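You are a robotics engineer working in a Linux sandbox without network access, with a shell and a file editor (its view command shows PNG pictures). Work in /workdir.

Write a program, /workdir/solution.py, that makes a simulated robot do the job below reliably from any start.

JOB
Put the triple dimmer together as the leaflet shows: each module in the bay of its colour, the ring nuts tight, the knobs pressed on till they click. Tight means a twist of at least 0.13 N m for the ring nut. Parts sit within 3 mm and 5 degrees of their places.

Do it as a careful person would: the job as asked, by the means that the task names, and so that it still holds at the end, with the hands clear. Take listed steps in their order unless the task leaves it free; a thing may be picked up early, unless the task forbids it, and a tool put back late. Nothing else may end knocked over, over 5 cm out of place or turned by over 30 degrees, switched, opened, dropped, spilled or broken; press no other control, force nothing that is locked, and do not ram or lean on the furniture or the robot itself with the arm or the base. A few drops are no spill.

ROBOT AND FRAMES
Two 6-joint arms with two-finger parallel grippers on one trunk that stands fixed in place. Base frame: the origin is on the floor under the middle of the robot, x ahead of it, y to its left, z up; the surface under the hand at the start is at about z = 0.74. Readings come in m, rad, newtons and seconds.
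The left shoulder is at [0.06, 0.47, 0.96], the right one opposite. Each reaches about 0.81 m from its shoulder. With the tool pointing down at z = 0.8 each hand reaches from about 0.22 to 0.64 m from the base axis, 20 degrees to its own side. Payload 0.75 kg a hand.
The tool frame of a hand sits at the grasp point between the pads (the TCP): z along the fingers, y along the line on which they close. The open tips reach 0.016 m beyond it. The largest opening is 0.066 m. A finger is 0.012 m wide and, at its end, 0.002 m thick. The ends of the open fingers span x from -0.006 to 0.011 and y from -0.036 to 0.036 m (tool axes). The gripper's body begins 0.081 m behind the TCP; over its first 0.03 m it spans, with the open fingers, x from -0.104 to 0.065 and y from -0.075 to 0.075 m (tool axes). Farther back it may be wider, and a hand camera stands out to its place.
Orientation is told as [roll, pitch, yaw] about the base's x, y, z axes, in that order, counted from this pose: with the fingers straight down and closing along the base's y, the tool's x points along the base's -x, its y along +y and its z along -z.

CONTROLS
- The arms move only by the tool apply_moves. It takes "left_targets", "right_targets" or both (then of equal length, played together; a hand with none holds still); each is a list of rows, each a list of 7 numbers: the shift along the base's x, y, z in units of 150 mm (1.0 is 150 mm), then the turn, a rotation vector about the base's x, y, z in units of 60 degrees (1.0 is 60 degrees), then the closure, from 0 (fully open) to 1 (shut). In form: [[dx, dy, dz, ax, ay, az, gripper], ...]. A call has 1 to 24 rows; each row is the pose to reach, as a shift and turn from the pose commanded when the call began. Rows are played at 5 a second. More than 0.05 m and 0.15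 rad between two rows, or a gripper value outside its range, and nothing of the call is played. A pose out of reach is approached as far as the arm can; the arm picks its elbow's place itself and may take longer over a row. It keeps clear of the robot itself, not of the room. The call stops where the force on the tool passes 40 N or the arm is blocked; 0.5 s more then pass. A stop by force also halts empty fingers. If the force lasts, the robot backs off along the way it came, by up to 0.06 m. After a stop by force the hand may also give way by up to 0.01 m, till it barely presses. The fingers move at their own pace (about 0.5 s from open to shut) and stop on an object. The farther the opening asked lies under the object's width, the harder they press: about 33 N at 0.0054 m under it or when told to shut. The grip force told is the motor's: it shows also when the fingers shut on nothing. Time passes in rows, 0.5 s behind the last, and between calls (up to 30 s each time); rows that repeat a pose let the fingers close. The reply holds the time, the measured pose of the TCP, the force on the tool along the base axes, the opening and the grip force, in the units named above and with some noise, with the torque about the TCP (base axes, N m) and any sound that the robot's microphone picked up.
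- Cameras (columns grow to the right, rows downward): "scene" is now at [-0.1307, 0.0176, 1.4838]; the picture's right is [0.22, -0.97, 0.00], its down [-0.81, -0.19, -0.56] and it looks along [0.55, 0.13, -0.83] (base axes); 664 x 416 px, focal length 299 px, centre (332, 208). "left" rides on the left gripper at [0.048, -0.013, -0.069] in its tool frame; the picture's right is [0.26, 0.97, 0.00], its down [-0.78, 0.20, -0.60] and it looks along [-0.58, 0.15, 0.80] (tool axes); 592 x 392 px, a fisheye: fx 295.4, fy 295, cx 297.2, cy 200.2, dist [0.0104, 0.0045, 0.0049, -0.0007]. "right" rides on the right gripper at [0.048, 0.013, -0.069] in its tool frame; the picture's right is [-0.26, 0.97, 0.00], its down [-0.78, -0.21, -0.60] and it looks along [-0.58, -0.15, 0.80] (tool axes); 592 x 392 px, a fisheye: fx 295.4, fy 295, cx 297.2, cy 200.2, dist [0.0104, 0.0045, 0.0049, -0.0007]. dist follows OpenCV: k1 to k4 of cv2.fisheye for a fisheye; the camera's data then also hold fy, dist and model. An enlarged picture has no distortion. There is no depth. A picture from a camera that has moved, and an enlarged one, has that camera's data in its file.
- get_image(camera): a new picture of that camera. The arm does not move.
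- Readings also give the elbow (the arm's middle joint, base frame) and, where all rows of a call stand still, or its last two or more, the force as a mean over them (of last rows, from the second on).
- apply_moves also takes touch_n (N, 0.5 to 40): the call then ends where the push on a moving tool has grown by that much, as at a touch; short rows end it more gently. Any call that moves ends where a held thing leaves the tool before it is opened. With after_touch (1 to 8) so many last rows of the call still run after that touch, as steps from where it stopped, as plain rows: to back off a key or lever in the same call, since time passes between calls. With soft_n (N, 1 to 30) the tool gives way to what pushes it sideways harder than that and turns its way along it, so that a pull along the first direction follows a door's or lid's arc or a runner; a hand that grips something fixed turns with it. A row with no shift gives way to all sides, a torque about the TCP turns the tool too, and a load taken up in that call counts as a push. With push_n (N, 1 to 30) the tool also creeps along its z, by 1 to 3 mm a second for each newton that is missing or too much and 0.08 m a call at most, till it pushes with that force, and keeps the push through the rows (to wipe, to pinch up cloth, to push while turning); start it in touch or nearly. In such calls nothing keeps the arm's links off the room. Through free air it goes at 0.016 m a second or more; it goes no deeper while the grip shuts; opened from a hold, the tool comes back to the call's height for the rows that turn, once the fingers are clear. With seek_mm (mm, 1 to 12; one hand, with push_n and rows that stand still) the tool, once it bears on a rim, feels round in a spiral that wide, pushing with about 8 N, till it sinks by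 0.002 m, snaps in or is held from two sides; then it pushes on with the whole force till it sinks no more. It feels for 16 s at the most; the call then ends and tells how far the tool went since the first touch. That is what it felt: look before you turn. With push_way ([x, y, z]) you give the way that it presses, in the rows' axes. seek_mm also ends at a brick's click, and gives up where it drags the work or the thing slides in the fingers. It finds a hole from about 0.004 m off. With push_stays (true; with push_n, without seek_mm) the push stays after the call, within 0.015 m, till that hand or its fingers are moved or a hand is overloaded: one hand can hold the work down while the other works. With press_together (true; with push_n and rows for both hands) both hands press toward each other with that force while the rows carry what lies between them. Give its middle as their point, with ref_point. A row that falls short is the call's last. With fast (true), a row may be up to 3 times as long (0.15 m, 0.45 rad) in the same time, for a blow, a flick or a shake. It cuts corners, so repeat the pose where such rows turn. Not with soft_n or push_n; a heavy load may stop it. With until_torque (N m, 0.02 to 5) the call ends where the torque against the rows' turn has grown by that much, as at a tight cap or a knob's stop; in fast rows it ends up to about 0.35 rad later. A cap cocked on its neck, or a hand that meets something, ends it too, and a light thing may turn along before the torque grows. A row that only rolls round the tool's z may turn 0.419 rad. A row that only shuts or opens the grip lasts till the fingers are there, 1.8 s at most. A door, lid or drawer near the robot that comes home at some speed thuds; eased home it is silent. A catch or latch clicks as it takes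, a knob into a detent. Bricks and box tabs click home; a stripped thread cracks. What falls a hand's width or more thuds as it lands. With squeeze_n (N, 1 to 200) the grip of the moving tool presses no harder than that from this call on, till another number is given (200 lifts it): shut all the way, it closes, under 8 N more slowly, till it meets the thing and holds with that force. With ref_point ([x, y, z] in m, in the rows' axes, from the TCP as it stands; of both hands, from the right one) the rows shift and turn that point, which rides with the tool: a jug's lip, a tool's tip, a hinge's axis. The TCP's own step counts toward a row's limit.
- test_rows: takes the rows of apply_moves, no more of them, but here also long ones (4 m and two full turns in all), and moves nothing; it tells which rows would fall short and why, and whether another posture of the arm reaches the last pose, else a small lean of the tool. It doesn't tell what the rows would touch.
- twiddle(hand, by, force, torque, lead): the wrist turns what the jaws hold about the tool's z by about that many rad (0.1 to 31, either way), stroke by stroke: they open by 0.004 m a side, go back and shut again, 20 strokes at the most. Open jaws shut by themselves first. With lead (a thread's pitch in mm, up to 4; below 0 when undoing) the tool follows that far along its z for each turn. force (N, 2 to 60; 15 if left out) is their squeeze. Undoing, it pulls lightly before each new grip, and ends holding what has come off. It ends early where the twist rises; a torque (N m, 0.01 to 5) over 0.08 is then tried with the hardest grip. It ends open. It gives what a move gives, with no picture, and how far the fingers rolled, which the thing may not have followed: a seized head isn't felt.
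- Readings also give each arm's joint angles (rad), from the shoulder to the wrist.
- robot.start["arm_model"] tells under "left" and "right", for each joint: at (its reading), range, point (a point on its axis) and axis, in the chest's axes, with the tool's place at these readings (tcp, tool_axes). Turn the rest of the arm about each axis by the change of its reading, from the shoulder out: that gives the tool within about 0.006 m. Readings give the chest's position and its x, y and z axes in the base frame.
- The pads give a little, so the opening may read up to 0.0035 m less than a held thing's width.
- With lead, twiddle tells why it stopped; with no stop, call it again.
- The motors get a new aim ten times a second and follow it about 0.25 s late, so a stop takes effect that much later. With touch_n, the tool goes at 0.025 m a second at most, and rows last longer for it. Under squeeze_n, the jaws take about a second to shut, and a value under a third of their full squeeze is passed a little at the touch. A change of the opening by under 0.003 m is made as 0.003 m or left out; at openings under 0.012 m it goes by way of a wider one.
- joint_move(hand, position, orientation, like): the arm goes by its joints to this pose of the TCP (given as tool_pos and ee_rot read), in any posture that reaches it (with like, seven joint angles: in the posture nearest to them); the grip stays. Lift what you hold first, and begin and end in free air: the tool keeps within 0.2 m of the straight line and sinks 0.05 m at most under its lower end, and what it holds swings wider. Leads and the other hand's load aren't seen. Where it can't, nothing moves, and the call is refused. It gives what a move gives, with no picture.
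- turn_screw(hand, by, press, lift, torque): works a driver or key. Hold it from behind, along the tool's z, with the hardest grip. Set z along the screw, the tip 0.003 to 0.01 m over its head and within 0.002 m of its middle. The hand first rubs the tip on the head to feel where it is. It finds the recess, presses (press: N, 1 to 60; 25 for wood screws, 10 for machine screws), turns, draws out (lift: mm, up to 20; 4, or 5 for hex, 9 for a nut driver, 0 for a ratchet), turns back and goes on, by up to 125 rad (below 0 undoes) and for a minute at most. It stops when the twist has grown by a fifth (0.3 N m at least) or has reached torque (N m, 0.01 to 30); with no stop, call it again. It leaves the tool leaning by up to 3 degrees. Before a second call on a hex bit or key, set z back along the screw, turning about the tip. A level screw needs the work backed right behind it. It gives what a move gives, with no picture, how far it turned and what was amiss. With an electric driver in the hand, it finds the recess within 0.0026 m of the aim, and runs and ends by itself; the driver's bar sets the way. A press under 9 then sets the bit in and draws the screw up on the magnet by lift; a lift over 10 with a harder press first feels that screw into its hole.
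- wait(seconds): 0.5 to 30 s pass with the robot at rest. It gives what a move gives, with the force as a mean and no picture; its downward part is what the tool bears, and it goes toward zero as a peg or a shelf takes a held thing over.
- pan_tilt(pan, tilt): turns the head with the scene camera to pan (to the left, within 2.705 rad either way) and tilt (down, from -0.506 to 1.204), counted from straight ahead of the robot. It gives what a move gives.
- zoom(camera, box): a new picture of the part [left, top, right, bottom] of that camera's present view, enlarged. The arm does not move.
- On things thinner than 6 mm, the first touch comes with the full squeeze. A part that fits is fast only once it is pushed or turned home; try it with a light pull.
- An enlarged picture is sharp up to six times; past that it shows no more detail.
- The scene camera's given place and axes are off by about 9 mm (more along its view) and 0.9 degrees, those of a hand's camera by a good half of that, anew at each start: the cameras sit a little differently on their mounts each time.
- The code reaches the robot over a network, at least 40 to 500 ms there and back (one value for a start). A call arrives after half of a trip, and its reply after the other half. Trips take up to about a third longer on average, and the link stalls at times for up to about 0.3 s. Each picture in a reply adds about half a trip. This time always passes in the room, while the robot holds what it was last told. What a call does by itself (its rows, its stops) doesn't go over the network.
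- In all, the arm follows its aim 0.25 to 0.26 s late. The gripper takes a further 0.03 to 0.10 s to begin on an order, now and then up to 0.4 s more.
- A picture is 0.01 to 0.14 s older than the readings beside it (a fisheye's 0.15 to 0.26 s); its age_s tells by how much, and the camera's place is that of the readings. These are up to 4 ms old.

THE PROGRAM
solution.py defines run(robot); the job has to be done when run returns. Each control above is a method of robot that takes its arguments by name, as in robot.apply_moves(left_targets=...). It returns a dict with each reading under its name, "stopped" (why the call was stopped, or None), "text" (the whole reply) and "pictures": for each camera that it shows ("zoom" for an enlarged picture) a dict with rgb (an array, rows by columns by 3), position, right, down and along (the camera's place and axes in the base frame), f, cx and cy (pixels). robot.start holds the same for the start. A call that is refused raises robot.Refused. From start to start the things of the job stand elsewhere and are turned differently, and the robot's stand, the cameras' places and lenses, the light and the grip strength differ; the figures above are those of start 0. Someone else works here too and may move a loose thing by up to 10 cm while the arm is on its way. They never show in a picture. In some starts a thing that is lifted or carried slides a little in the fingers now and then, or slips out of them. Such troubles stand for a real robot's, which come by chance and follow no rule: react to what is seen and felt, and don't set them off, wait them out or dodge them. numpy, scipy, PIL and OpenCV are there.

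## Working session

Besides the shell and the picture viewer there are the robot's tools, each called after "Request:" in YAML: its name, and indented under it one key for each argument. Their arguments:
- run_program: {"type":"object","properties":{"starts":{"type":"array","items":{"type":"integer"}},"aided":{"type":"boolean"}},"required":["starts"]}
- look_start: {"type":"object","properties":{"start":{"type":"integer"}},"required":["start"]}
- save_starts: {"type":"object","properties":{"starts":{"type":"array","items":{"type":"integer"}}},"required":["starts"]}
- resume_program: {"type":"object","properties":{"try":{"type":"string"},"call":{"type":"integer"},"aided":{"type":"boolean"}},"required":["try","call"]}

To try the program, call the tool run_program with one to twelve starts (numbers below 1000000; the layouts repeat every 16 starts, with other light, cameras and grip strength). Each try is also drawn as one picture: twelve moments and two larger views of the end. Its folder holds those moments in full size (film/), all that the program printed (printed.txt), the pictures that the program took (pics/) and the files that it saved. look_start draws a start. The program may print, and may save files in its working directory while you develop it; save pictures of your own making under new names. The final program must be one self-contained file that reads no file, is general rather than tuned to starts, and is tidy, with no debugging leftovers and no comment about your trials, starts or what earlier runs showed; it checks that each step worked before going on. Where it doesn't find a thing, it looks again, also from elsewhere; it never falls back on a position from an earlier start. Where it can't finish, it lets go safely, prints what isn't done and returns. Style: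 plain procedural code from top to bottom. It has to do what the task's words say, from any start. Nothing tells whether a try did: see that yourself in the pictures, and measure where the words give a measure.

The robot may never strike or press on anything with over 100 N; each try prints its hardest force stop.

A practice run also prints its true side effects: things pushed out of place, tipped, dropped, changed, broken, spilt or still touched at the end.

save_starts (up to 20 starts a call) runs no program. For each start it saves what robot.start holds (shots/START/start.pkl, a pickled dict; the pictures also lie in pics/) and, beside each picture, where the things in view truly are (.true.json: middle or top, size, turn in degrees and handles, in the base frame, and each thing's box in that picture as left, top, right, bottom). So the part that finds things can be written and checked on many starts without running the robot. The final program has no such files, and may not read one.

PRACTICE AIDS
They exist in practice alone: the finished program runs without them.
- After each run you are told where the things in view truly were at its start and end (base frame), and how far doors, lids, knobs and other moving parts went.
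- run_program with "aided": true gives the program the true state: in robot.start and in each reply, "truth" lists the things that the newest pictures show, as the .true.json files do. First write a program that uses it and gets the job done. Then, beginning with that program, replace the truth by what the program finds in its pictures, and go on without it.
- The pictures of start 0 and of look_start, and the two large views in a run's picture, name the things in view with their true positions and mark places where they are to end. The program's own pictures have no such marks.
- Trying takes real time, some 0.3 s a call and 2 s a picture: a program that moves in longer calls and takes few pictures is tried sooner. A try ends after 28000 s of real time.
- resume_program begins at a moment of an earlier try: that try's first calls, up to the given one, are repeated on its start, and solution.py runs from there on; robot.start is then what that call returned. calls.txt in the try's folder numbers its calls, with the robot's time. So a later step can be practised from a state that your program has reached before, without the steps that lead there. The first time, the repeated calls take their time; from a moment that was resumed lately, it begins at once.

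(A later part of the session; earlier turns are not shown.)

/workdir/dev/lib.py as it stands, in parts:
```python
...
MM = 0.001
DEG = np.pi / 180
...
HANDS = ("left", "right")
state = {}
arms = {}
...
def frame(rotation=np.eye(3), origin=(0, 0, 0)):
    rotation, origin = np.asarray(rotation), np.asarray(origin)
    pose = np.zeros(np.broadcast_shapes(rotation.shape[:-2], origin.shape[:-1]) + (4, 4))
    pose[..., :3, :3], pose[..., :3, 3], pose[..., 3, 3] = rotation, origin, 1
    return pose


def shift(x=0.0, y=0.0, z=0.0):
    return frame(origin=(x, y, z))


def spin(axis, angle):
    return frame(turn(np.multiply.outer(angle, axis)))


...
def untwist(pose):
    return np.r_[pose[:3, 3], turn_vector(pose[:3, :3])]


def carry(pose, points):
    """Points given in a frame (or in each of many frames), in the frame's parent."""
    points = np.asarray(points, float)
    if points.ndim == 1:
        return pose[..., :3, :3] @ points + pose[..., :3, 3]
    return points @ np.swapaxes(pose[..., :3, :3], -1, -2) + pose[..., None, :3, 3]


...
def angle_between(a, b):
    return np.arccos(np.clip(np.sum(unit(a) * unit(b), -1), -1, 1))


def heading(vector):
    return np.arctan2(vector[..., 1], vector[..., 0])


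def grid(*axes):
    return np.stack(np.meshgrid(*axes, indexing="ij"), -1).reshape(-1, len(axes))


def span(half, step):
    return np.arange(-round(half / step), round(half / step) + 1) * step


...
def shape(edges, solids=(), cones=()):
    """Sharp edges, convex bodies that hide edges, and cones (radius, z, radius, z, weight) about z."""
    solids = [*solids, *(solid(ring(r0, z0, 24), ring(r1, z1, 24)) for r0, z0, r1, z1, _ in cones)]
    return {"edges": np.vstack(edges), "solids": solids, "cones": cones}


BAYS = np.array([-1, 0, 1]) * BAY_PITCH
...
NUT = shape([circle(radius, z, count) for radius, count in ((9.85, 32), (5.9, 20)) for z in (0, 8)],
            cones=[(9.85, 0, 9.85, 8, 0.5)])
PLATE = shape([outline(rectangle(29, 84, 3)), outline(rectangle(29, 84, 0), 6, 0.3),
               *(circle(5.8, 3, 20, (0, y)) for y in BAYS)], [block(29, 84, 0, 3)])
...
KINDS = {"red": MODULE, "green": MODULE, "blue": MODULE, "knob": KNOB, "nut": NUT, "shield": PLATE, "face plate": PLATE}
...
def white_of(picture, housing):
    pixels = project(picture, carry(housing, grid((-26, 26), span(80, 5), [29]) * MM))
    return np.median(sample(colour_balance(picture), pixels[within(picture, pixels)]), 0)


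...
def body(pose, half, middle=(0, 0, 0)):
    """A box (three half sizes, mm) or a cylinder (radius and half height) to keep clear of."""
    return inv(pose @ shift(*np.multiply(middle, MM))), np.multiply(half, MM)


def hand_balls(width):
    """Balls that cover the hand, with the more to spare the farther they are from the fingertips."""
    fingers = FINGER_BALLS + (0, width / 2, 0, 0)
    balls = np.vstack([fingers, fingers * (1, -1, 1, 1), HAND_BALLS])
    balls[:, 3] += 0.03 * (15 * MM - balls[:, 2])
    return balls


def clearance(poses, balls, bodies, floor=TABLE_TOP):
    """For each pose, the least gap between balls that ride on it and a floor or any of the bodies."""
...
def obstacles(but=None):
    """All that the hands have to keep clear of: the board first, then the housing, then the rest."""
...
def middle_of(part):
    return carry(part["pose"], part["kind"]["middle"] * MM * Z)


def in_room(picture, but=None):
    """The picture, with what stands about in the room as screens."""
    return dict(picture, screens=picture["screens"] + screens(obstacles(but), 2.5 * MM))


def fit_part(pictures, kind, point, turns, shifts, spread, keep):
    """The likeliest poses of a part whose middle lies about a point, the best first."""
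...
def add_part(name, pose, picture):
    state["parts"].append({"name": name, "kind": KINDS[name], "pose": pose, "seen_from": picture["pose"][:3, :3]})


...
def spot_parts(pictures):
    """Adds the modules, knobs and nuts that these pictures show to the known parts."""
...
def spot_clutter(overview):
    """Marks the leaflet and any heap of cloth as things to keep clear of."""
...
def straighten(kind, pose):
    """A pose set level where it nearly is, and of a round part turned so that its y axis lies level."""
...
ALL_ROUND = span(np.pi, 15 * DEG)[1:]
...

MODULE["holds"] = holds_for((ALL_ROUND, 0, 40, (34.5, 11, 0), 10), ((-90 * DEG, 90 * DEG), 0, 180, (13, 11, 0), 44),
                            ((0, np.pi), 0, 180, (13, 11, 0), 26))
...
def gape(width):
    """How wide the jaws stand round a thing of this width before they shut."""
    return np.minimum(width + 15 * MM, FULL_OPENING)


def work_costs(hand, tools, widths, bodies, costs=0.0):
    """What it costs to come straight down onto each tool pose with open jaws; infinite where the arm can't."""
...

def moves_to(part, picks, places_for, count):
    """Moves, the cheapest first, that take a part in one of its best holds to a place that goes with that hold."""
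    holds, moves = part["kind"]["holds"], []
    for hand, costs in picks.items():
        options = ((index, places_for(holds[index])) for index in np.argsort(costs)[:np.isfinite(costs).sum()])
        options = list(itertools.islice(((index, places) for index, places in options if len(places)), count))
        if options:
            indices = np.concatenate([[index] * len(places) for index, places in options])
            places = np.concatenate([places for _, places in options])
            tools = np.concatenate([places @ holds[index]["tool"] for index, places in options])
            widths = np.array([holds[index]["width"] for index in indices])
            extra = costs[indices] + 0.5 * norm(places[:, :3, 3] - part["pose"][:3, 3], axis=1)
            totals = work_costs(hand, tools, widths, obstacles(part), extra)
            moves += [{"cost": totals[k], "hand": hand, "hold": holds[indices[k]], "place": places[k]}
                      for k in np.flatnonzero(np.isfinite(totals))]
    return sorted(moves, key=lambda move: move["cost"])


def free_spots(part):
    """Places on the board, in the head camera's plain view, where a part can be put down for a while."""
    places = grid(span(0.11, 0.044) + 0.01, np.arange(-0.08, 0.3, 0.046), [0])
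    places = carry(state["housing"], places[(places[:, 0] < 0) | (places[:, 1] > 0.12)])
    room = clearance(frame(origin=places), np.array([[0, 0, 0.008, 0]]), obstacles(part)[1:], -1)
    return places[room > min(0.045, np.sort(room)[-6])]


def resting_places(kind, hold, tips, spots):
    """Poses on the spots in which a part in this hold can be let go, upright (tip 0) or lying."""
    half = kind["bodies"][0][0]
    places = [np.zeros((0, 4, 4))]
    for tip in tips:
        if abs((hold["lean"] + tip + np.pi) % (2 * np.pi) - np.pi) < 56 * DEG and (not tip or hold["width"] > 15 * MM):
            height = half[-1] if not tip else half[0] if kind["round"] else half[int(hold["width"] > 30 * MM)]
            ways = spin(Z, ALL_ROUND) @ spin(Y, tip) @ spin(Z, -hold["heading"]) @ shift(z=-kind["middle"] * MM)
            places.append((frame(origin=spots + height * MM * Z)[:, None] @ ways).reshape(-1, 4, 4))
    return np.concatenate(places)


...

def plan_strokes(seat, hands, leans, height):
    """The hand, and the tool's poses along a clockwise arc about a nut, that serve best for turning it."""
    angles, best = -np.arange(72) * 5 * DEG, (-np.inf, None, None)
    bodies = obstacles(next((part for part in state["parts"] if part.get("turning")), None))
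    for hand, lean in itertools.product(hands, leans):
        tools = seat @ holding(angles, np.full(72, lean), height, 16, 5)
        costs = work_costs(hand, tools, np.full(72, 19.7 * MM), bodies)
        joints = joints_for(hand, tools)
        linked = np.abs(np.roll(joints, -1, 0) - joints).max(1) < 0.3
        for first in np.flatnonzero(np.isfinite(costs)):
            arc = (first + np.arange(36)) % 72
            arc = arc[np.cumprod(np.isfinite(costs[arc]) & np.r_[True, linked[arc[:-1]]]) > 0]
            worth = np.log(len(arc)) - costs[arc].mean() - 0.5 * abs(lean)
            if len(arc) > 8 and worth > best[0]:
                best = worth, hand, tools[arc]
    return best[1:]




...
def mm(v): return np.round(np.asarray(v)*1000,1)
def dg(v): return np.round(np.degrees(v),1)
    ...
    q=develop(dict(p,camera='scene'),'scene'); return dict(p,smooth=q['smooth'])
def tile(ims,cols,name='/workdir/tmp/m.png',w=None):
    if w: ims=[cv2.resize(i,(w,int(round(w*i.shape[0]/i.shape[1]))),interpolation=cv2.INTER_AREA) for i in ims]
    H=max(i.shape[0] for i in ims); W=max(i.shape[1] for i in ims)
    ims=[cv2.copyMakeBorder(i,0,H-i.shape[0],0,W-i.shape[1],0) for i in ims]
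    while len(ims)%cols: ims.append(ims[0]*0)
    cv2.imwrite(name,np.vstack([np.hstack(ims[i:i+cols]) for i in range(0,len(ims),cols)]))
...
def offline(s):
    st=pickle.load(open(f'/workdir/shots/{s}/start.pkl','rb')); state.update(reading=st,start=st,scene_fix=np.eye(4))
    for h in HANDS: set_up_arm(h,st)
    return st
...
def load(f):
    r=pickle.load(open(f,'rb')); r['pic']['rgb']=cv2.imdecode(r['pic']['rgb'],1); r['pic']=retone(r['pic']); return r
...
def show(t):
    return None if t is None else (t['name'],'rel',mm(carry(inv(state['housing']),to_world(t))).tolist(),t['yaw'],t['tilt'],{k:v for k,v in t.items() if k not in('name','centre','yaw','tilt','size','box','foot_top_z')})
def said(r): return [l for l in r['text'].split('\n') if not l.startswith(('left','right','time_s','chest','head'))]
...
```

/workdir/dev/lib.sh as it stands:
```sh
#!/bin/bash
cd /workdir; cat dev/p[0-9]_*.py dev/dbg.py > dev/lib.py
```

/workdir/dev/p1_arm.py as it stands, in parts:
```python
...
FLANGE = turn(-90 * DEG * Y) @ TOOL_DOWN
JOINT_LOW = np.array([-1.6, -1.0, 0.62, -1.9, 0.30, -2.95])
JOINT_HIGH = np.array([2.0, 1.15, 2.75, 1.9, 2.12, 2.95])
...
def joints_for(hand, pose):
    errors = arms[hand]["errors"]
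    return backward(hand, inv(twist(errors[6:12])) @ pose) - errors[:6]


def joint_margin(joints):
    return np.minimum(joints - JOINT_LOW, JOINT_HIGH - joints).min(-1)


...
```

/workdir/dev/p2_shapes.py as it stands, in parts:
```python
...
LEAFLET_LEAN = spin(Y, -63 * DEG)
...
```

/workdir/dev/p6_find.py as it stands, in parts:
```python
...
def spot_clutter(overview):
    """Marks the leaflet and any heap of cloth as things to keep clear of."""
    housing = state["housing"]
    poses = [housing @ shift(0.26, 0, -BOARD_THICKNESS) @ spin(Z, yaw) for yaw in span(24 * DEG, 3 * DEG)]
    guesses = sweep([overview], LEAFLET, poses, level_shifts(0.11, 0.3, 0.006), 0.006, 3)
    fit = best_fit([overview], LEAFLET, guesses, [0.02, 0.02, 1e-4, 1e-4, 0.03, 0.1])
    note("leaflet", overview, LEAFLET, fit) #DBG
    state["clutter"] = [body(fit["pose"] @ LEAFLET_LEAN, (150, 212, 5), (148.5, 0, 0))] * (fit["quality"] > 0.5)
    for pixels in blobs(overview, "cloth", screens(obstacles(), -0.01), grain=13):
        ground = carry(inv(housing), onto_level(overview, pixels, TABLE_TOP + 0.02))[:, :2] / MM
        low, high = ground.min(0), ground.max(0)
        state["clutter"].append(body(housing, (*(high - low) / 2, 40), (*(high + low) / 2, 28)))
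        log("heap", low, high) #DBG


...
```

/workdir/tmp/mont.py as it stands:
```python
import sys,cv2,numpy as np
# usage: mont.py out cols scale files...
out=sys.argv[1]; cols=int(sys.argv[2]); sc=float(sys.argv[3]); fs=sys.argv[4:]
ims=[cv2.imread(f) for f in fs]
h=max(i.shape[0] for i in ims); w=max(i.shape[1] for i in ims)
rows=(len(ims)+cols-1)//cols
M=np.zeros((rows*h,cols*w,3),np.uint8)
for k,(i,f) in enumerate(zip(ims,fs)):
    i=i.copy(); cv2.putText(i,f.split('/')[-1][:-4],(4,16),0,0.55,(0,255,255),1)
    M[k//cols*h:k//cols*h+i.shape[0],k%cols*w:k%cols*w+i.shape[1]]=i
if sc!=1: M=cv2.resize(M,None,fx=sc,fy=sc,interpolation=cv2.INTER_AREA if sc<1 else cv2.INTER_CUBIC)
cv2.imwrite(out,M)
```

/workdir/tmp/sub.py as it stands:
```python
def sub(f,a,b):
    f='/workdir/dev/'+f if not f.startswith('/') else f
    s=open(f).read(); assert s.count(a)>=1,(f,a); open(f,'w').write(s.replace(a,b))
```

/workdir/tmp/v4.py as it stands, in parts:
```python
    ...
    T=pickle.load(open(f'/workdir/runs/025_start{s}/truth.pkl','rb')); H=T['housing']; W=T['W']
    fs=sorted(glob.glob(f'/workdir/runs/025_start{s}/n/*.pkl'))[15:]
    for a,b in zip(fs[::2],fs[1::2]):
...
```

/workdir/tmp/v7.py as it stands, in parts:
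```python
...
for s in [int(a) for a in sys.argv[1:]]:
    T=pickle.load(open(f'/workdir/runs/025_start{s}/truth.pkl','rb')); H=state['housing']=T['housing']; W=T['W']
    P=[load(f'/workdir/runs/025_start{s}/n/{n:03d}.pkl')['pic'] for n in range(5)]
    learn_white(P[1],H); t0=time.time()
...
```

```bash
cd /workdir; python3 - <<'EOF'
import sys; sys.path.insert(0,'/workdir/tmp')
from sub import sub
sub('p6_find.py','''    state["clutter"] = [body(fit["pose"] @ LEAFLET_LEAN, (150, 212, 5), (148.5, 0, 0))] * (fit["quality"] > 0.5)
''','''    if fit["quality"] > 0.5:
        state["clutter"].append(body(fit["pose"] @ LEAFLET_LEAN, (150, 212, 5), (148.5, 0, 0)))
''')
EOF
dev/lib.sh; python3 tmp/pl1.py 32 33 34 35 36 37 > tmp/o1.txt & python3 tmp/pl1.py 38 40 41 42 43 44 > tmp/o2.txt; wait; cat tmp/o1.txt tmp/o2.txt | sed 's/array//g; s/  */ /g'
```

```text
--- 32 0 11 clutter [(([ 11.3, 481.1, 28. ]), ([79.7, 55.1, 40. ]))] 9.2
 blue 90.2 | l w44 g-95 pick5 place5 c0.4 @[-78. 196.] | l w44 g50 pick40 place50 c1.9 @[-78. 196.] | l w10 g-5 pick5 place5 c0.8 1.4s
 green 18.9 | l w10 g35 pick24 place35 c2.5 0.1s
 nut 0.0 | l w19 g-25 pick25 place25 c1.3 || r 175 lean 0 0.4s
 nut 0.0 | r w19 g-35 pick35 place35 c1.7 || r 175 lean 5 0.3s
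 nut 0.0 | l w19 g-10 pick10 place10 c0.7 || l 170 lean 10 0.7s
 knob 91.4 | l w30 g-110 pick19 place20 c0.7 @[ 98. 288.] | l w30 g-55 pick38 place55 c2.8 @[ 54. 288.] | l w30 g-5 pick5 place5 c0.6 2.0s
--- 33 1 11 clutter [(([ 0.9, 478.5, 28. ]), ([87.3, 57. , 40. ]))] 8.8
 blue 22.9 | l w10 g30 pick7 place30 c1.4 0.0s
 nut 0.0 | l w19 g-15 pick15 place15 c0.9 || r 175 lean 5 0.6s
 nut 0.0 | l w19 g-10 pick10 place10 c0.8 || l 170 lean 10 0.6s
 nut 0.0 | l w19 g0 pick0 place0 c0.6 || l 175 lean 0 0.7s
 knob 0.0 | l w30 g-35 pick35 place35 c1.9 0.0s
--- 34 2 11 clutter [(([ 4.4, 476.6, 28. ]), ([93.5, 58.1, 40. ]))] 6.1
 green 0.0 | l w10 g-25 pick25 place25 c1.6 0.0s
 shield 0.0 | r w58 g25 pick25 place25 c1.5 0.0s
 nut 0.0 | l w19 g-25 pick25 place25 c1.2 || r 125 lean 20 0.4s
 nut 0.0 NONE || l 125 lean 25 0.2s
 nut 86.6 | l w19 g-90 pick3 place0 c0.4 @[-34. 242.] | l w19 g-55 pick35 place55 c2.2 @[-34. 242.] | l w19 g-5 pick5 place5 c0.7 || l 175 lean 5 2.0s
 knob 0.0 NONE 0.1s
 knob 93.0 | l w30 g-90 pick3 place0 c0.3 @[-34. 242.] | l w30 g-55 pick35 place55 c1.9 @[-34. 242.] | l w30 g-5 pick5 place5 c0.6 2.4s
--- 35 3 11 clutter [(([-14.1, 476.7, 28. ]), ([120.5, 58.3, 40. ]))] 6.3
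 green 89.5 | l w44 g-90 pick0 place0 c0.4 @[ 10. 288.] | l w44 g-55 pick35 place55 c1.9 @[ 10. 288.] | l w10 g-25 pick25 place25 c1.5 1.0s
 nut 0.0 | l w19 g-25 pick25 place25 c1.3 || r 175 lean 0 0.5s
 nut 0.0 | l w19 g-25 pick25 place25 c1.3 || r 175 lean 5 0.5s
 nut 0.0 | l w19 g-35 pick35 place35 c2.2 || l 170 lean 10 0.3s
 knob 179.3 | l w30 g-140 pick40 place50 c1.6 @[ 10. 288.] | l w30 g35 pick55 place35 c2.5 0.5s
--- 36 4 11 clutter [(([-12.1, 477.6, 28. ]), ([118.2, 58. , 40. ]))] 9.3
 green 0.0 | l w10 g-25 pick25 place25 c1.7 0.1s
 nut 0.0 | l w19 g-25 pick25 place25 c1.3 || r 175 lean 0 0.5s
 nut 0.0 | l w19 g-15 pick15 place15 c0.9 || r 175 lean 5 0.8s
 nut 66.4 NONE || l 170 lean 10 0.4s
--- 37 5 11 clutter [(([-14.5, 478.1, 28. ]), ([125.2, 57.2, 40. ]))] 6.7
 green 0.0 | l w10 g-25 pick25 place25 c1.5 0.1s
 nut 0.0 | l w19 g-25 pick25 place25 c1.5 || r 175 lean 0 0.4s
 nut 0.0 | l w19 g-15 pick15 place15 c0.9 || r 175 lean 5 0.5s
 nut 0.0 | l w19 g-25 pick25 place25 c1.1 || l 170 lean 10 0.4s
 knob 0.0 | l w30 g-35 pick35 place35 c1.8 0.0s
 knob 91.7 | l w30 g-95 pick3 place5 c0.4 @[-78. 150.] | l w30 g-50 pick40 place50 c1.8 @[-78. 196.] | l w30 g-15 pick15 place15 c0.8 2.6s
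--- 38 6 11 clutter [(([ -3.6, 476.4, 28. ]), ([107.8, 58. , 40. ]))] 11.3
 red 0.0 NONE 0.0s
 green 89.5 | l w44 g-90 pick0 place0 c0.4 @[-78. 288.] | l w44 g-55 pick35 place55 c2.0 @[-78. 196.] | l w10 g30 pick30 place30 c2.1 1.1s
 shield 0.0 NONE 0.0s
 face plate 0.0 NONE 0.0s
 nut 0.0 | l w19 g35 pick35 place35 c1.7 || r 95 lean 30 0.3s
 nut 0.0 | l w19 g-25 pick25 place25 c1.1 || l 90 lean 30 0.4s
 nut 0.0 | l w19 g-20 pick20 place20 c1.2 || l 120 lean 25 0.4s
 knob 0.0 | l w30 g-35 pick35 place35 c1.5 0.2s
 knob 91.1 | l w30 g95 pick4 place5 c0.3 @[-78. 242.] | l w30 g35 pick55 place35 c2.0 0.7s
--- 40 8 10 clutter [(([ -0.3, 478.2, 28. ]), ([104.6, 58.2, 40. ]))] 8.8
 blue 0.0 | l w10 g-30 pick30 place30 c1.7 0.0s
 red 0.0 | l w10 g30 pick30 place30 c2.1 0.2s
 green 0.0 NONE 1.2s
 shield 0.0 | r w58 g30 pick30 place30 c1.6 0.0s
 face plate 0.0 | r w58 g30 pick30 place30 c1.7 0.0s
 nut 0.0 | l w19 g-40 pick40 place50 c1.7 @[-78. 288.] | l w19 g-45 pick45 place45 c1.8 @[-78. 12.] | r w19 g-15 pick15 place15 c0.9 || r 120 lean 20 3.3s
 nut 0.0 | r w19 g-30 pick30 place30 c1.5 || r 95 lean 30 0.2s
 knob 0.0 | l w30 g40 pick40 place50 c1.7 @[-78. 288.] | l w30 g-45 pick45 place45 c1.8 @[-78. 12.] | r w30 g-15 pick15 place15 c0.8 5.7s
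--- 41 9 11 clutter [(([-11.3, 478.5, 28. ]), ([105.3, 57.9, 40. ]))] 8.9
 green 89.3 | l w44 g-90 pick1 place0 c0.3 @[ 10. 288.] | l w44 g-55 pick35 place55 c1.9 @[ 10. 288.] | l w10 g-25 pick25 place25 c1.5 1.2s
 nut 0.0 | l w19 g-35 pick35 place35 c2.0 || r 175 lean 0 0.5s
 nut 0.0 | l w19 g-15 pick15 place15 c0.9 || r 175 lean 5 0.8s
 nut 44.6 | l w19 g45 pick0 place45 c1.1 @[-78. 288.] | l w19 g10 pick10 place10 c0.7 || l 170 lean 10 1.8s
 knob 0.0 NONE 0.1s
--- 42 10 11 clutter [(([ -8., 478., 28.]), ([109. , 57.8, 40. ]))] 9.2
 green 0.0 | l w10 g-25 pick25 place25 c1.5 0.1s
 nut 0.0 | l w19 g-25 pick25 place25 c1.3 || r 175 lean 0 0.5s
 nut 0.0 | l w19 g-15 pick15 place15 c0.9 || r 175 lean 5 0.6s
 nut 61.7 | l w19 g-50 pick12 place50 c1.3 @[ 54. 288.] | l w19 g-5 pick5 place5 c0.7 || l 170 lean 10 1.6s
 knob 88.9 NONE 0.0s
--- 43 11 11 clutter [(([-14.8, 478.2, 28. ]), ([120.6, 56.8, 40. ]))] 7.6
 blue 89.4 NONE 0.0s
 green 23.9 | l w10 g35 pick14 place35 c1.9 0.1s
 nut 0.0 | l w19 g-25 pick25 place25 c1.3 || r 175 lean 0 0.5s
 nut 0.0 | l w19 g-15 pick15 place15 c0.9 || r 175 lean 5 0.7s
 nut 0.0 | r w19 g-20 pick20 place20 c1.0 || l 170 lean 10 0.4s
--- 44 12 11 clutter [(([ -4.2, 478.2, 28. ]), ([101.6, 58.2, 40. ]))] 6.8
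 blue 90.3 | l w44 g-90 pick0 place0 c0.9 @[-78. 242.] | l w44 g-50 pick40 place50 c1.8 @[-78. 242.] | l w10 g5 pick5 place5 c0.9 1.1s
 green 90.6 | l w44 g-100 pick9 place10 c0.5 @[-78. 196.] | l w44 g50 pick40 place50 c2.1 @[-34. 150.] | l w10 g-25 pick25 place25 c1.5 0.9s
 nut 0.0 | r w19 g-15 pick15 place15 c1.0 || r 175 lean 0 0.5s
 nut 0.0 | l w19 g-20 pick20 place20 c1.0 || r 175 lean 5 0.4s
 nut 69.3 | l w19 g-50 pick19 place50 c1.4 @[ 98. 242.] | l w19 g-10 pick10 place10 c0.7 || l 170 lean 10 1.1s
```

```bash
cd /workdir; python3 - <<'EOF'
import sys; sys.path.insert(0,'/workdir/dev')
from lib import *
st=offline(0)
for h in HANDS: print(st['arm_model'][h]['range'], arms[h]['crank'], arms[h]['lengths'], arms[h]['signs'])
u,f,t=arms['left']['lengths']
for q2 in(.2,.3,.4,.5,.62,.66,.8): print(q2, np.sqrt(u*u+f*f+2*u*f*np.cos(q2-arms['left']['crank'])))
EOF
awk '/^--- (2|6|8|9|10)$/{p=1;print;next} /^---/{p=0} p' tmp/truth.txt | grep -v -e board -e shirt | cut -c1-62 | sed 's/ \[0.0.*//; s/ \[0.168.*//; s/ \[0.42, 0.193.*//' | tr '\n' ';' | sed 's/---/\n---/g; s/  */ /g; s/dimmer //g; s/brass //g'
```

```text
[[-3.05433, 3.05433], [-1.81514, 1.22173], [0.0, 0.0], [0.03491, 3.10669], [-3.05433, 3.05433], [-1.8326, 2.19911], [-3.05433, 3.05433]] 0.19588078603311943 (np.float64(0.3058938051023589), np.float64(0.2999512126996655), np.float64(0.19972047967096412)) [-1.  1.  1. -1.  1. -1.]
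[[-3.05433, 3.05433], [-1.81514, 1.22173], [0.0, 0.0], [0.03491, 3.10669], [-3.05433, 3.05433], [-1.8326, 2.19911], [-3.05433, 3.05433]] 0.19585192576740412 (np.float64(0.30589032348212647), np.float64(0.30003223160187303), np.float64(0.19982962743297103)) [1. 1. 1. 1. 1. 1.]
0.2 0.6058437329346054
0.3 0.6050243008327775
0.4 0.602692769449047
0.5 0.5988549681059172
0.62 0.5922751042259579
0.66 0.5896067964887435
0.8 0.5784185756083925

--- 2; blue module [0.613, 0.254, 0.778]; face plate [0.545, -0.205, 0.762]; knob [0.341, 0.23, 0.764]; knob [0.398, 0.164, 0.764]; knob [0.5, 0.368, 0.754]; housing [0.48, 0.02, 0.767]; green module [0.574, 0.071, 0.778]; insulating shield [0.445, -0.205, 0.762]; leaflet [0.784, 0.05, 0.873]; red module [0.506, 0.247, 0.778]; ring nut [0.377, 0.352, 0.75]; ring nut [0.452, 0.184, 0.756]; ring nut [0.543, -0.022, 0.756];
--- 6; blue module [0.644, 0.201, 0.778]; face plate [0.595, -0.205, 0.762]; knob [0.362, 0.236, 0.754]; knob [0.512, 0.159, 0.764]; knob [0.581, 0.266, 0.764]; housing [0.53, 0.02, 0.767]; green module [0.581, 0.388, 0.753]; insulating shield [0.495, -0.205, 0.762]; red module [0.676, 0.064, 0.778]; ring nut [0.512, 0.2, 0.756];
--- 8; blue module [0.655, 0.156, 0.778]; face plate [0.595, -0.255, 0.762]; knob [0.433, 0.139, 0.764]; knob [0.504, 0.19, 0.764]; knob [0.518, 0.254, 0.764]; housing [0.53, -0.03, 0.767]; green module [0.572, 0.276, 0.778]; insulating shield [0.495, -0.255, 0.762]; red module [0.447, 0.231, 0.778]; ring nut [0.416, 0.186, 0.756]; ring nut [0.616, 0.301, 0.744]; ring nut [0.626, -0.125, 0.756];
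--- 9; blue module [0.291, 0.208, 0.778]; face plate [0.495, -0.255, 0.762]; knob [0.4, 0.109, 0.764]; knob [0.491, 0.011, 0.764]; knob [0.538, 0.242, 0.764]; housing [0.43, -0.03, 0.767]; green module [0.453, 0.337, 0.753]; insulating shield [0.395, -0.255, 0.762]; leaflet [0.746, -0.07, 0.873]; red module [0.371, 0.239, 0.778]; ring nut [0.293, 0.299, 0.749]; ring nut [0.445, 0.129, 0.756]; ring nut [0.559, 0.004, 0.756];
--- 10; blue module [0.497, -0.082, 0.778]; face plate [0.495, -0.255, 0.762]; knob [0.384, 0.13, 0.764]; knob [0.548, 0.086, 0.764]; knob [0.61, 0.031, 0.754]; housing [0.43, -0.03, 0.767]; green module [0.302, 0.177, 0.778]; insulating shield [0.395, -0.255, 0.762]; leaflet [0.741, -0.001, 0.873]; red module [0.473, 0.116, 0.778]; ring nut [0.368, 0.207, 0.756]; ring nut [0.436, 0.232, 0.756]; ring nut [0.487, 0.297, 0.75];
```

```bash
cd /workdir; python3 - <<'EOF'
import sys; sys.path.insert(0,'/workdir/tmp')
from sub import sub
sub('p1_arm.py','0.62, -1.9','0.56, -1.9')
sub('p7_plan.py','(ALL_ROUND, 0, 40, (34.5','(ALL_ROUND, 0, 55, (34.5')
s=open('dev/p7_plan.py').read()
a=s.index('def moves_to'); b=s.index('def free_spots')
s=s[:a]+'''def moves_to(part, picks, tip, steepest, places_for, count):
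    """Moves that take a part in one of its best holds to a place where its axis is tipped by so much."""
    holds, moves = part["kind"]["holds"], []
    leans = np.abs((np.array([hold["lean"] for hold in holds]) + tip + np.pi) % (2 * np.pi) - np.pi)
    usable = (leans < steepest) & [not tip or hold["width"] > 15 * MM for hold in holds]
    for hand, costs in picks.items():
        best = [k for k in np.argsort(costs + leans**2) if usable[k] and np.isfinite(costs[k])][:count]
        if best:
            places = np.array([places_for(holds[k]) for k in best])
            indices, places = np.repeat(best, places.shape[1]), places.reshape(-1, 4, 4)
            tools, widths = (np.array([hold[key] for hold in holds])[indices] for key in ("tool", "width"))
            extra = costs[indices] + 0.5 * norm(places[:, :3, 3] - part["pose"][:3, 3], axis=1)
            totals = work_costs(hand, places @ tools, widths, obstacles(part), extra)
            moves += [{"cost": totals[k], "hand": hand, "hold": holds[indices[k]], "place": places[k]}
                      for k in np.flatnonzero(np.isfinite(totals))]
    return moves


'''+s[b:]
a=s.index('def resting_places'); b=s.index('def plan_strokes')
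s=s[:a]+'''def resting_places(kind, hold, tip, spots):
    """Poses on the spots in which a part in this hold can be let go, upright (tip 0) or lying."""
    half = kind["bodies"][0][0]
    height = half[-1] if not tip else half[0] if kind["round"] else half[int(hold["width"] > 30 * MM)]
    ways = spin(Z, ALL_ROUND) @ spin(Y, tip) @ spin(Z, -hold["heading"]) @ shift(z=-kind["middle"] * MM)
    return (frame(origin=spots + height * MM * Z)[:, None] @ ways).reshape(-1, 4, 4)


def plan(part, pose, goals, stops=2):
    """The first move on a way from a pose to one of the goals, with so many stops for a new hold at most."""
    kind = part["kind"]
    tools, widths = (np.array([hold[key] for hold in kind["holds"]]) for key in ("tool", "width"))
    picks = {hand: work_costs(hand, pose @ tools, widths, obstacles(part)) for hand in HANDS}
    moves = moves_to(part, picks, 0.0, (51 if kind is PLATE else 36) * DEG, lambda hold: goals, 400)
    if moves:
        return dict(min(moves, key=lambda move: move["cost"]), final=True)
    for later, tips in enumerate([[0.0], [-90 * DEG, 90 * DEG]][:stops * (kind is not PLATE)]):
        spots, tried = free_spots(part), []
        moves = [move for tip in tips for move in
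                 moves_to(part, picks, tip, 56 * DEG, lambda hold: resting_places(kind, hold, tip, spots), 12)]
        for move in sorted(moves, key=lambda move: move["cost"]):
            mark = np.r_[20 * carry(move["place"], kind["middle"] * MM * Z), move["place"][:3, 2]]
            if len(tried) < 30 and all(norm(mark - other) > 0.8 for other in tried):
                tried.append(mark)
                if plan(part, move["place"], goals, later):
                    return dict(move, final=False)
    return None


'''+s[b:]
open('dev/p7_plan.py','w').write(s)
EOF
cat > tmp/mk.py <<'EOF'
# cache a planning scene per start: single-view survey, improved by two-view fits where there are close-ups
import sys; sys.path.insert(0,'/workdir/dev')
from lib import *
import glob,lib; lib.log=lambda *a:None; lib.note=lambda *a,**k:None
for s in [int(a) for a in sys.argv[1:]]:
    offline(0); state.update(parts=[],clutter=[],failures=[],sounds=[])
    T=pickle.load(open(f'/workdir/runs/025_start{s}/truth.pkl','rb')); H=state['housing']=T['housing']; W=T['W']
    P=[load(f'/workdir/runs/025_start{s}/n/{n:03d}.pkl')['pic'] for n in range(5)]
    for h in HANDS: arms[h]['errors'][6:12]=untwist(W)
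    state['white','scene']=white_of(P[1],H); spot_clutter(P[0])
    for t in T['truth']:
        if 'plate' in t['name'] or 'shield' in t['name']: add_part('shield' if 'shield' in t['name'] else 'face plate',W@shift(*t['centre'])@shift(z=-.001),P[0])
    spot_parts(P[1:])
    fs=sorted(glob.glob(f'/workdir/runs/025_start{s}/n/*.pkl'))[15:]
    for a,b in zip(fs[::2],fs[1::2]):
        R=[load(a),load(b)]; t=R[0]['thing']; c=carry(W,t['centre'])
        part=min([p for p in state['parts'] if p['name'] in t['name']],key=lambda p:norm(middle_of(p)-c))
        if norm(middle_of(part)-c)>.03: print(s,'missing',t['name']); continue
        k=part['kind']; step=1.4*k['cell']*MM; t0=time.time()
        sh=grid(span(.004,step),span(.004,step),span(.012,step))@part['seen_from'].T
        F=fit_part([in_room(r['pic'],part) for r in R],k,middle_of(part),[frame(part['pose'][:3,:3]),*k['turns']],sh,.004,10)
        riv=[f['merit'] for f in F if .3<angle_between(f['pose'][:3,2],F[0]['pose'][:3,2])<(2.8 if k is NUT else 4)]
        part['pose']=shift(z=-.001)@F[0]['pose']; print(s,part['name'],'q %.2f merit %.0f riv %.0f'%(F[0]['quality'],F[0]['merit'],max(riv,default=-99)),dg(angle_between(part['pose'][:3,2],Z)),t['tilt'],'%.1f'%(time.time()-t0))
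    for t in T['truth']:
        for p in state['parts']:
            if p['name'] in t['name'] and t['tilt']==0 and p['kind'] is not PLATE and norm(middle_of(p)-carry(W,t['centre']))<.03:
                c=carry(W,t['centre']); p['pose']=shift(c[0],c[1],t['foot_top_z'][0])@spin(Z,(t['yaw']+90)*DEG+heading(H[:3,0]))
    pickle.dump(dict(H=H,W=W,clutter=state['clutter'],parts=[(p['name'],p['pose']) for p in state['parts']]),open(f'/workdir/tmp/scene{s%16}.pkl','wb'))
EOF
cat > tmp/pl1.py <<'EOF'
import sys; sys.path.insert(0,'/workdir/dev')
from lib import *
def scene(s):
    offline(0); D=pickle.load(open(f'/workdir/tmp/scene{s}.pkl','rb')); state.update(parts=[],clutter=D['clutter'],failures=[],sounds=[],housing=D['H'])
    for h in HANDS: arms[h]['errors'][6:12]=untwist(D['W'])
    state['parts']=[dict(name=n,kind=KINDS[n],pose=straighten(KINDS[n],p)) for n,p in D['parts']]
    return D['H']
if __name__=='__main__':
  for s in [int(a) for a in sys.argv[1:]]:
    H=scene(s); print('---',s)
    seats={'green':[(-50,3)],'red':[(0,3)],'blue':[(50,3)],'shield':[(0,29)],'face plate':[(0,32)],'nut':[(y,40) for y in BAYS],'knob':[(y,37) for y in BAYS]}
    for name,ss in seats.items():
        for part,(y,z) in zip(sorted([p for p in state['parts'] if p['name']==name],key=lambda p:p['pose'][1,3]),ss):
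            k=part['kind']; seat=shift(0,y*MM,z*MM); at=mm(carry(inv(H),middle_of(part))).round()
            goals=H@seat@spin(Z,ALL_ROUND if k['round'] else np.array([0,np.pi])); out=''; t0=time.time(); tilt=dg(angle_between(part['pose'][:3,2],Z))
            for i in range(4):
                m=plan(part,part['pose'],goals)
                if not m: out+=' NONE'; break
                g=m['hold']; out+=' | %s w%d %d>%d c%.1f'%(m['hand'][0],g['width']/MM,round(dg(angle_between((part['pose']@g['tool'])[:3,2],-Z))),round(dg(angle_between((m['place']@g['tool'])[:3,2],-Z))),m['cost'])
                if m['final']: break
                part['pose']=straighten(k,m['place']); out+=' @%s'%mm(carry(inv(H),middle_of(part)))[:2].round()
            part['pose']=H@seat; part['seat']=seat
            if tilt>5 or 'NO' in out or '@' in out or m['cost']>2: print(' ',name,at,tilt,out,'%.1fs'%(time.time()-t0))
EOF
dev/lib.sh; python3 tmp/mk.py 32 33 34 35 36 37 > tmp/o1.txt & python3 tmp/mk.py 38 40 41 42 43 44 > tmp/o2.txt; wait; cat tmp/o1.txt tmp/o2.txt | tr '\n' ';'; echo;  python3 tmp/pl1.py 0 1 2 3 4 5 > tmp/o1.txt & python3 tmp/pl1.py 6 8 9 10 11 12 > tmp/o2.txt; wait; cat tmp/o1.txt tmp/o2.txt | sed 's/array//g; s/  */ /g'
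```

```text
32 green q 0.53 merit 52 riv -38 17.9 18 3.9;32 knob q 0.61 merit 38 riv 21 91.1 92 2.2;32 blue q 0.55 merit 59 riv 20 88.8 90 3.6;32 nut q 0.67 merit 42 riv -12 0.6 0 4.5;33 nut q 0.68 merit 43 riv -99 0.6 0 4.3;33 blue q 0.57 merit 64 riv -39 23.1 23 3.0;34 knob q 0.61 merit 37 riv 15 91.1 92 2.5;34 nut q 0.65 merit 39 riv -4 89.9 90 4.5;34 nut q 0.53 merit 18 riv -5 4.6 0 3.4;35 knob q 0.57 merit 37 riv 9 180.0 180 1.6;35 green q 0.60 merit 61 riv 17 91.9 90 2.6;35 nut q 0.62 merit 35 riv -99 0.4 0 2.8;36 nut q 0.60 merit 31 riv -5 41.6 42 4.5;36 nut q 0.73 merit 50 riv -9 1.1 0 2.8;37 nut q 0.64 merit 37 riv -16 0.4 0 3.0;37 knob q 0.64 merit 37 riv 15 91.5 92 2.1;38 green q 0.58 merit 47 riv 1 89.9 90 3.6;38 knob q 0.73 merit 56 riv 1 91.7 92 2.2;38 nut q 0.70 merit 46 riv -99 0.8 0 4.5;40 missing ring nut;40 nut q 0.54 merit 22 riv -10 9.5 0 4.1;41 green q 0.54 merit 37 riv 3 89.8 90 3.4;41 nut q 0.49 merit 15 riv -22 42.7 44 4.3;41 nut q 0.67 merit 41 riv -18 1.0 0 4.2;42 nut q 0.71 merit 48 riv 1 51.0 51 3.1;42 nut q 0.54 merit 22 riv -99 0.4 0 3.0;42 knob q 0.73 merit 76 riv 23 91.2 92 1.7;43 blue q 0.60 merit 65 riv 0 88.0 90 2.8;43 green q 0.64 merit 92 riv -47 23.7 23 3.0;43 nut q 0.70 merit 46 riv -99 0.8 0 2.9;44 nut q 0.71 merit 48 riv -14 41.9 42 3.2;44 green q 0.58 merit 44 riv 38 91.1 90 2.7;44 blue q 0.59 merit 72 riv 32 88.7 90 2.5;44 nut q 0.69 merit 45 riv -16 0.4 0 3.1;
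--- 0
 green [ 69. 339. 9.] 17.9 | l w10 25>35 c2.4 0.1s
 blue [-169. 218. 1.] 88.8 | l w44 1>0 c0.4 @[-78. 196.] | l w44 40>50 c1.9 @[-78. 196.] | l w10 5>5 c0.8 1.7s
 knob [192. 250. 3.] 91.1 | l w30 19>20 c0.7 @[ 98. 288.] | l w30 38>55 c2.8 @[ 98. 288.] | l w30 15>15 c0.8 2.3s
--- 1
 blue [176. 258. 7.] 23.1 | l w10 7>30 c1.3 0.0s
--- 2
 nut [ 63. -42. 4.] 0.0 NONE 0.0s
 nut [-102. 332. -3.] 89.9 | l w19 0>0 c0.4 @[-34. 242.] | l w19 35>55 c2.2 @[-78. 242.] | l w19 10>10 c0.7 2.5s
 knob [ 20. 349. 2.] 91.1 | l w30 1>0 c0.3 @[-34. 242.] | l w30 35>55 c1.9 @[-34. 242.] | l w30 5>5 c0.6 2.7s
--- 3
 green [ 81. 349. 1.] 91.9 | l w44 2>0 c0.4 @[ 10. 288.] | l w44 35>55 c1.9 @[ 10. 288.] | l w10 25>25 c1.5 1.3s
 nut [148. 43. 4.] 0.0 | l w19 35>35 c2.2 0.0s
 knob [-120. 384. -0.] 180.0 | l w30 40>50 c1.6 @[ 10. 288.] | l w30 55>35 c2.5 0.9s
--- 4
 nut [-121. 329. -2.] 41.6 | l w19 7>35 c1.3 0.1s
--- 5
 knob [-166. 148. 1.] 91.5 | l w30 4>5 c0.4 @[-78. 150.] | l w30 40>50 c1.8 @[-78. 196.] | l w30 15>15 c0.8 3.3s
--- 6
 green [ 53. 355. 2.] 89.9 | l w44 0>0 c0.4 @[-78. 288.] | l w44 35>55 c2.0 @[-78. 196.] | l w10 30>30 c2.1 1.9s
 red [146. 44. 13.] 0.0 NONE 0.0s
 shield [ -35. -225. 10.] 0.0 NONE 0.0s
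 face plate [ 65. -225. 10.] 0.0 NONE 0.0s
 knob [-167. 216. 2.] 91.7 | l w30 44>50 c2.4 @[-78. 242.] | l w30 25>25 c1.0 1.2s
--- 8
 green [ 42. 306. 13.] 0.0 NONE 0.8s
 red [-83. 261. 13.] 0.0 | l w10 30>30 c2.1 0.2s
 knob [-97. 169. 12.] 0.0 | r w30 45>45 c2.5 @[-78. -34.] | r w30 15>15 c0.7 2.5s
--- 9
 green [ 21. 355. 1.] 89.8 | l w44 2>0 c0.5 @[ 10. 242.] | l w10 35>55 c2.0 @[ 10. 242.] | l w10 25>25 c1.6 1.9s
 nut [-136. 330. -3.] 42.7 | l w19 12>35 c1.5 0.1s
 knob [61. 41. 12.] 0.0 | l w30 20>20 c1.6 @[ 10. 196.] | l w30 25>25 c1.2 1.1s
--- 10
 nut [ 57. 327. -2.] 51.0 | l w19 16>35 c1.3 0.1s
 knob [180. 62. 2.] 91.2 NONE 0.0s
--- 11
 green [119. 336. 8.] 23.7 | l w10 14>35 c2.0 0.1s
 blue [ 70. 356. 1.] 88.0 | l w44 2>0 c0.4 @[ 10. 288.] | l w44 35>55 c1.9 @[ 54. 288.] | l w10 5>5 c0.9 1.7s
--- 12
 green [-182. 307. 0.] 91.1 | l w10 36>55 c1.9 @[-78. 242.] | l w10 25>25 c1.5 0.9s
 blue [-179. 238. 0.] 88.7 | l w44 6>5 c0.4 @[-78. 196.] | l w44 40>50 c1.8 @[-78. 288.] | l w10 5>5 c0.9 2.9s
 nut [151. 329. -2.] 41.9 | l w19 17>25 c1.1 0.2s
```

```bash
cd /workdir; python3 tmp/mont.py tmp/m.png 3 0.7 runs/025_start42/n/004.jpg runs/025_start42/n/01[5-9].jpg
```

```text
(no output)
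```

View /workdir/tmp/m.png

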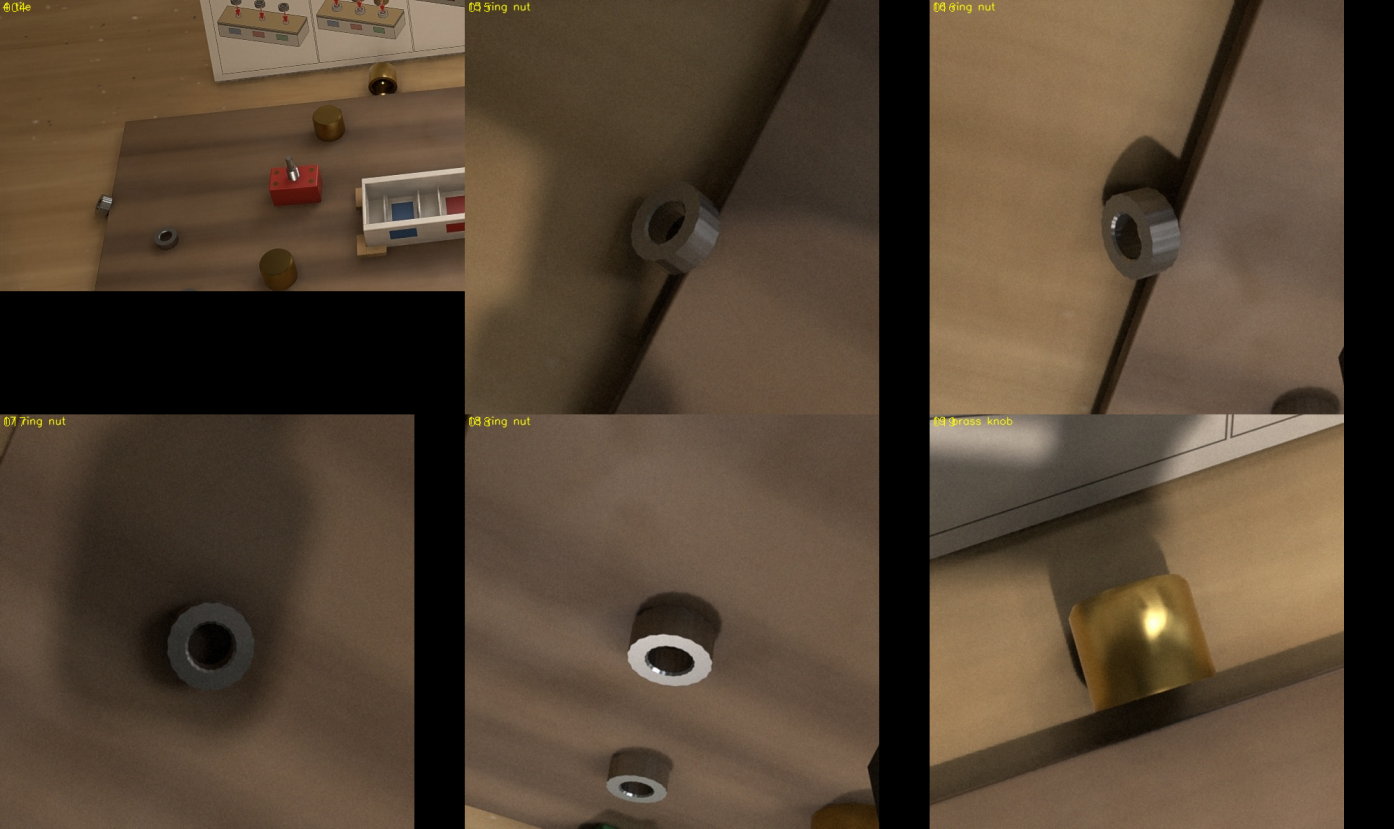

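```bash
cd /workdir; cat > tmp/pl2.py <<'EOF'
import sys; sys.path.insert(0,'/workdir/tmp')
from pl1 import *
def why(s,name,at,goal=None,n=4):
    H=scene(s); part=min([p for p in state['parts'] if p['name']==name],key=lambda p:norm(carry(inv(H),middle_of(p))[:2]-np.array(at)*MM))
    holds=part['kind']['holds']; tools=(part['pose'] if goal is None else H@goal)@np.array([h['tool'] for h in holds]); B=obstacles(part)
    print('==',s,name,at,goal is not None)
    for h in HANDS:
        J=joints_for(h,tools); m=joint_margin(J); lean=angle_between(tools[:,:3,2],-Z); sl=tools[:,2,1]
        ok=np.flatnonzero((m>-.02)&(lean<58*DEG)&(abs(sl)<.6)); rows=[]
        for k in ok:
            balls=hand_balls(gape(holds[k]['width'])); c=[clearance(tools[k:k+1],balls,[b],-1)[0] for b in B]+[clearance(tools[k:k+1],balls,[])[0]]
            bi=np.argmin([clearance(tools[k:k+1],b[None],B)[0] for b in balls]) if min(c)<.002 else -1
            rows.append((min(min(c)*30,m[k]-.04),h,'w%d'%(holds[k]['width']/MM),'g',round(holds[k]['lean']/DEG),'lean',dg(lean[k]),'sl %.2f'%sl[k],'m %.2f'%m[k],J[k].round(2),'cl',mm(min(c)),'body',int(np.argmin(c)),'ball',int(bi)))
        for r in sorted(rows,key=lambda r:-r[0])[:n]: print('  ',*r[1:])
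if __name__=='__main__':
    why(2,'nut',(63,-42)); why(6,'red',(146,44)); why(6,'shield',(-35,-225),n=2); why(6,'shield',(-35,-225),shift(z=.029)); why(10,'knob',(180,62)); why(8,'green',(42,306),shift(0,-.05,.003),n=2)
EOF
python3 tmp/pl2.py
```

```text
== 2 nut (63, -42) False
   left w19 g -30 lean 30.0 sl 0.00 m -0.01 [ 0.8   1.16  0.68 -0.    0.78  0.01] cl -6.1 body 1 ball 24
   left w19 g -40 lean 40.0 sl 0.00 m 0.00 [ 0.91  1.15  0.78 -0.62  0.72  1.02] cl -6.3 body 1 ball 51
   left w19 g -35 lean 35.0 sl 0.00 m 0.03 [ 0.85  1.12  0.81 -0.3   0.66  0.51] cl -6.8 body 1 ball 24
   left w19 g -35 lean 35.0 sl 0.00 m 0.04 [ 0.74  1.11  0.81  0.29  0.65 -0.49] cl -7.6 body 1 ball 24
   right w19 g -30 lean 30.0 sl 0.00 m 0.08 [ 0.83  1.07  0.88 -0.39  0.79  0.79] cl -0.4 body 1 ball 9
   right w19 g -35 lean 35.0 sl 0.00 m 0.03 [ 0.89  1.12  0.79 -0.6   0.91  1.19] cl 1.5 body 1 ball 26
   right w19 g -25 lean 25.0 sl 0.00 m 0.02 [ 0.82  1.13  0.73 -0.28  0.93  0.69] cl 1.6 body 0 ball 1
   right w19 g 30 lean 30.0 sl 0.00 m 0.00 [ 0.87  1.15  0.72 -0.48  0.98 -2.05] cl 0.5 body 1 ball 10
== 6 red (146, 44) False
   left w10 g -50 lean 50.0 sl 0.00 m 0.00 [ 0.56  1.15  0.78  0.28  0.36 -0.34] cl 20.0 body 1 ball -1
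   left w10 g -50 lean 50.0 sl 0.00 m -0.01 [ 0.63  1.16  0.76 -0.43  0.4   0.53] cl 9.5 body 1 ball -1
   left w10 g 50 lean 50.0 sl 0.00 m 0.01 [0.56 1.14 0.82 0.3  0.33 2.78] cl -10.9 body 15 ball 49
   left w10 g 50 lean 50.0 sl 0.00 m 0.00 [ 0.63  1.15  0.8  -0.46  0.37 -2.57] cl -11.3 body 15 ball 48
== 6 shield (-35, -225) False
   right w58 g 0 lean 0.0 sl 0.00 m 0.38 [ 0.54  0.77  1.35 -0.    1.02  2.11] cl 7.5 body 0 ball -1
   right w58 g 0 lean 0.0 sl 0.00 m 0.37 [ 0.55  0.78  1.33  0.    1.03 -1.02] cl 7.5 body 0 ball -1
== 6 shield (-35, -225) True
   left w58 g 45 lean 45.0 sl 0.00 m 0.12 [0.57 1.03 1.   0.91 0.86 1.61] cl 4.0 body 1 ball -1
   left w58 g -50 lean 50.0 sl 0.00 m 0.12 [ 0.55  1.03  1.03  1.05  0.85 -1.65] cl 4.0 body 1 ball -1
   left w58 g -45 lean 45.0 sl 0.00 m 0.12 [ 0.57  1.03  0.98  0.89  0.87 -1.51] cl 4.0 body 1 ball -1
   left w58 g 40 lean 40.0 sl 0.00 m 0.12 [0.59 1.03 0.94 0.76 0.89 1.75] cl 4.0 body 1 ball -1
   right w58 g 50 lean 50.0 sl 0.00 m 0.03 [0.61 1.12 0.85 0.98 0.86 1.62] cl 4.0 body 1 ball -1
   right w58 g -50 lean 50.0 sl 0.00 m 0.03 [ 0.61  1.12  0.83  0.97  0.86 -1.5 ] cl 4.0 body 1 ball -1
   right w58 g 45 lean 45.0 sl 0.00 m 0.02 [0.62 1.13 0.78 0.83 0.89 1.76] cl 4.0 body 1 ball -1
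   right w58 g -45 lean 45.0 sl 0.00 m 0.01 [ 0.63  1.14  0.76  0.82  0.9  -1.35] cl 4.0 body 1 ball -1
== 10 knob (180, 62) False
   left w30 g -115 lean 37.5 sl -0.50 m -0.00 [0.63 1.15 0.77 0.25 0.59 0.57] cl -5.1 body 17 ball 13
   left w30 g -130 lean 41.1 sl -0.26 m -0.00 [ 0.75  1.15  0.8  -0.52  0.58  1.18] cl -9.7 body 17 ball 13
   left w30 g -120 lean 40.5 sl -0.50 m 0.04 [0.65 1.11 0.88 0.15 0.44 0.67] cl -10.7 body 17 ball 13
   left w30 g 115 lean 37.5 sl 0.50 m 0.01 [ 0.63  1.14  0.81  0.25  0.56 -2.57] cl -11.0 body 17 ball 27
== 8 green (42, 306) True
   left w10 g 55 lean 55.0 sl 0.00 m 0.05 [ 0.97  1.1   0.94 -1.1   0.41 -1.81] cl 2.3 body 1 ball -1
   left w10 g -55 lean 55.0 sl 0.00 m 0.05 [ 0.96  1.1   0.91 -1.06  0.41  1.28] cl 1.7 body 1 ball 1
   right w10 g 10 lean 10.0 sl 0.00 m 0.15 [ 0.72  1.    0.83 -0.08  1.16 -2.65] cl 2.9 body 1 ball -1
   right w10 g 10 lean 10.0 sl 0.00 m 0.16 [0.67 0.99 0.84 0.07 1.15 2.74] cl 2.9 body 1 ball -1
```

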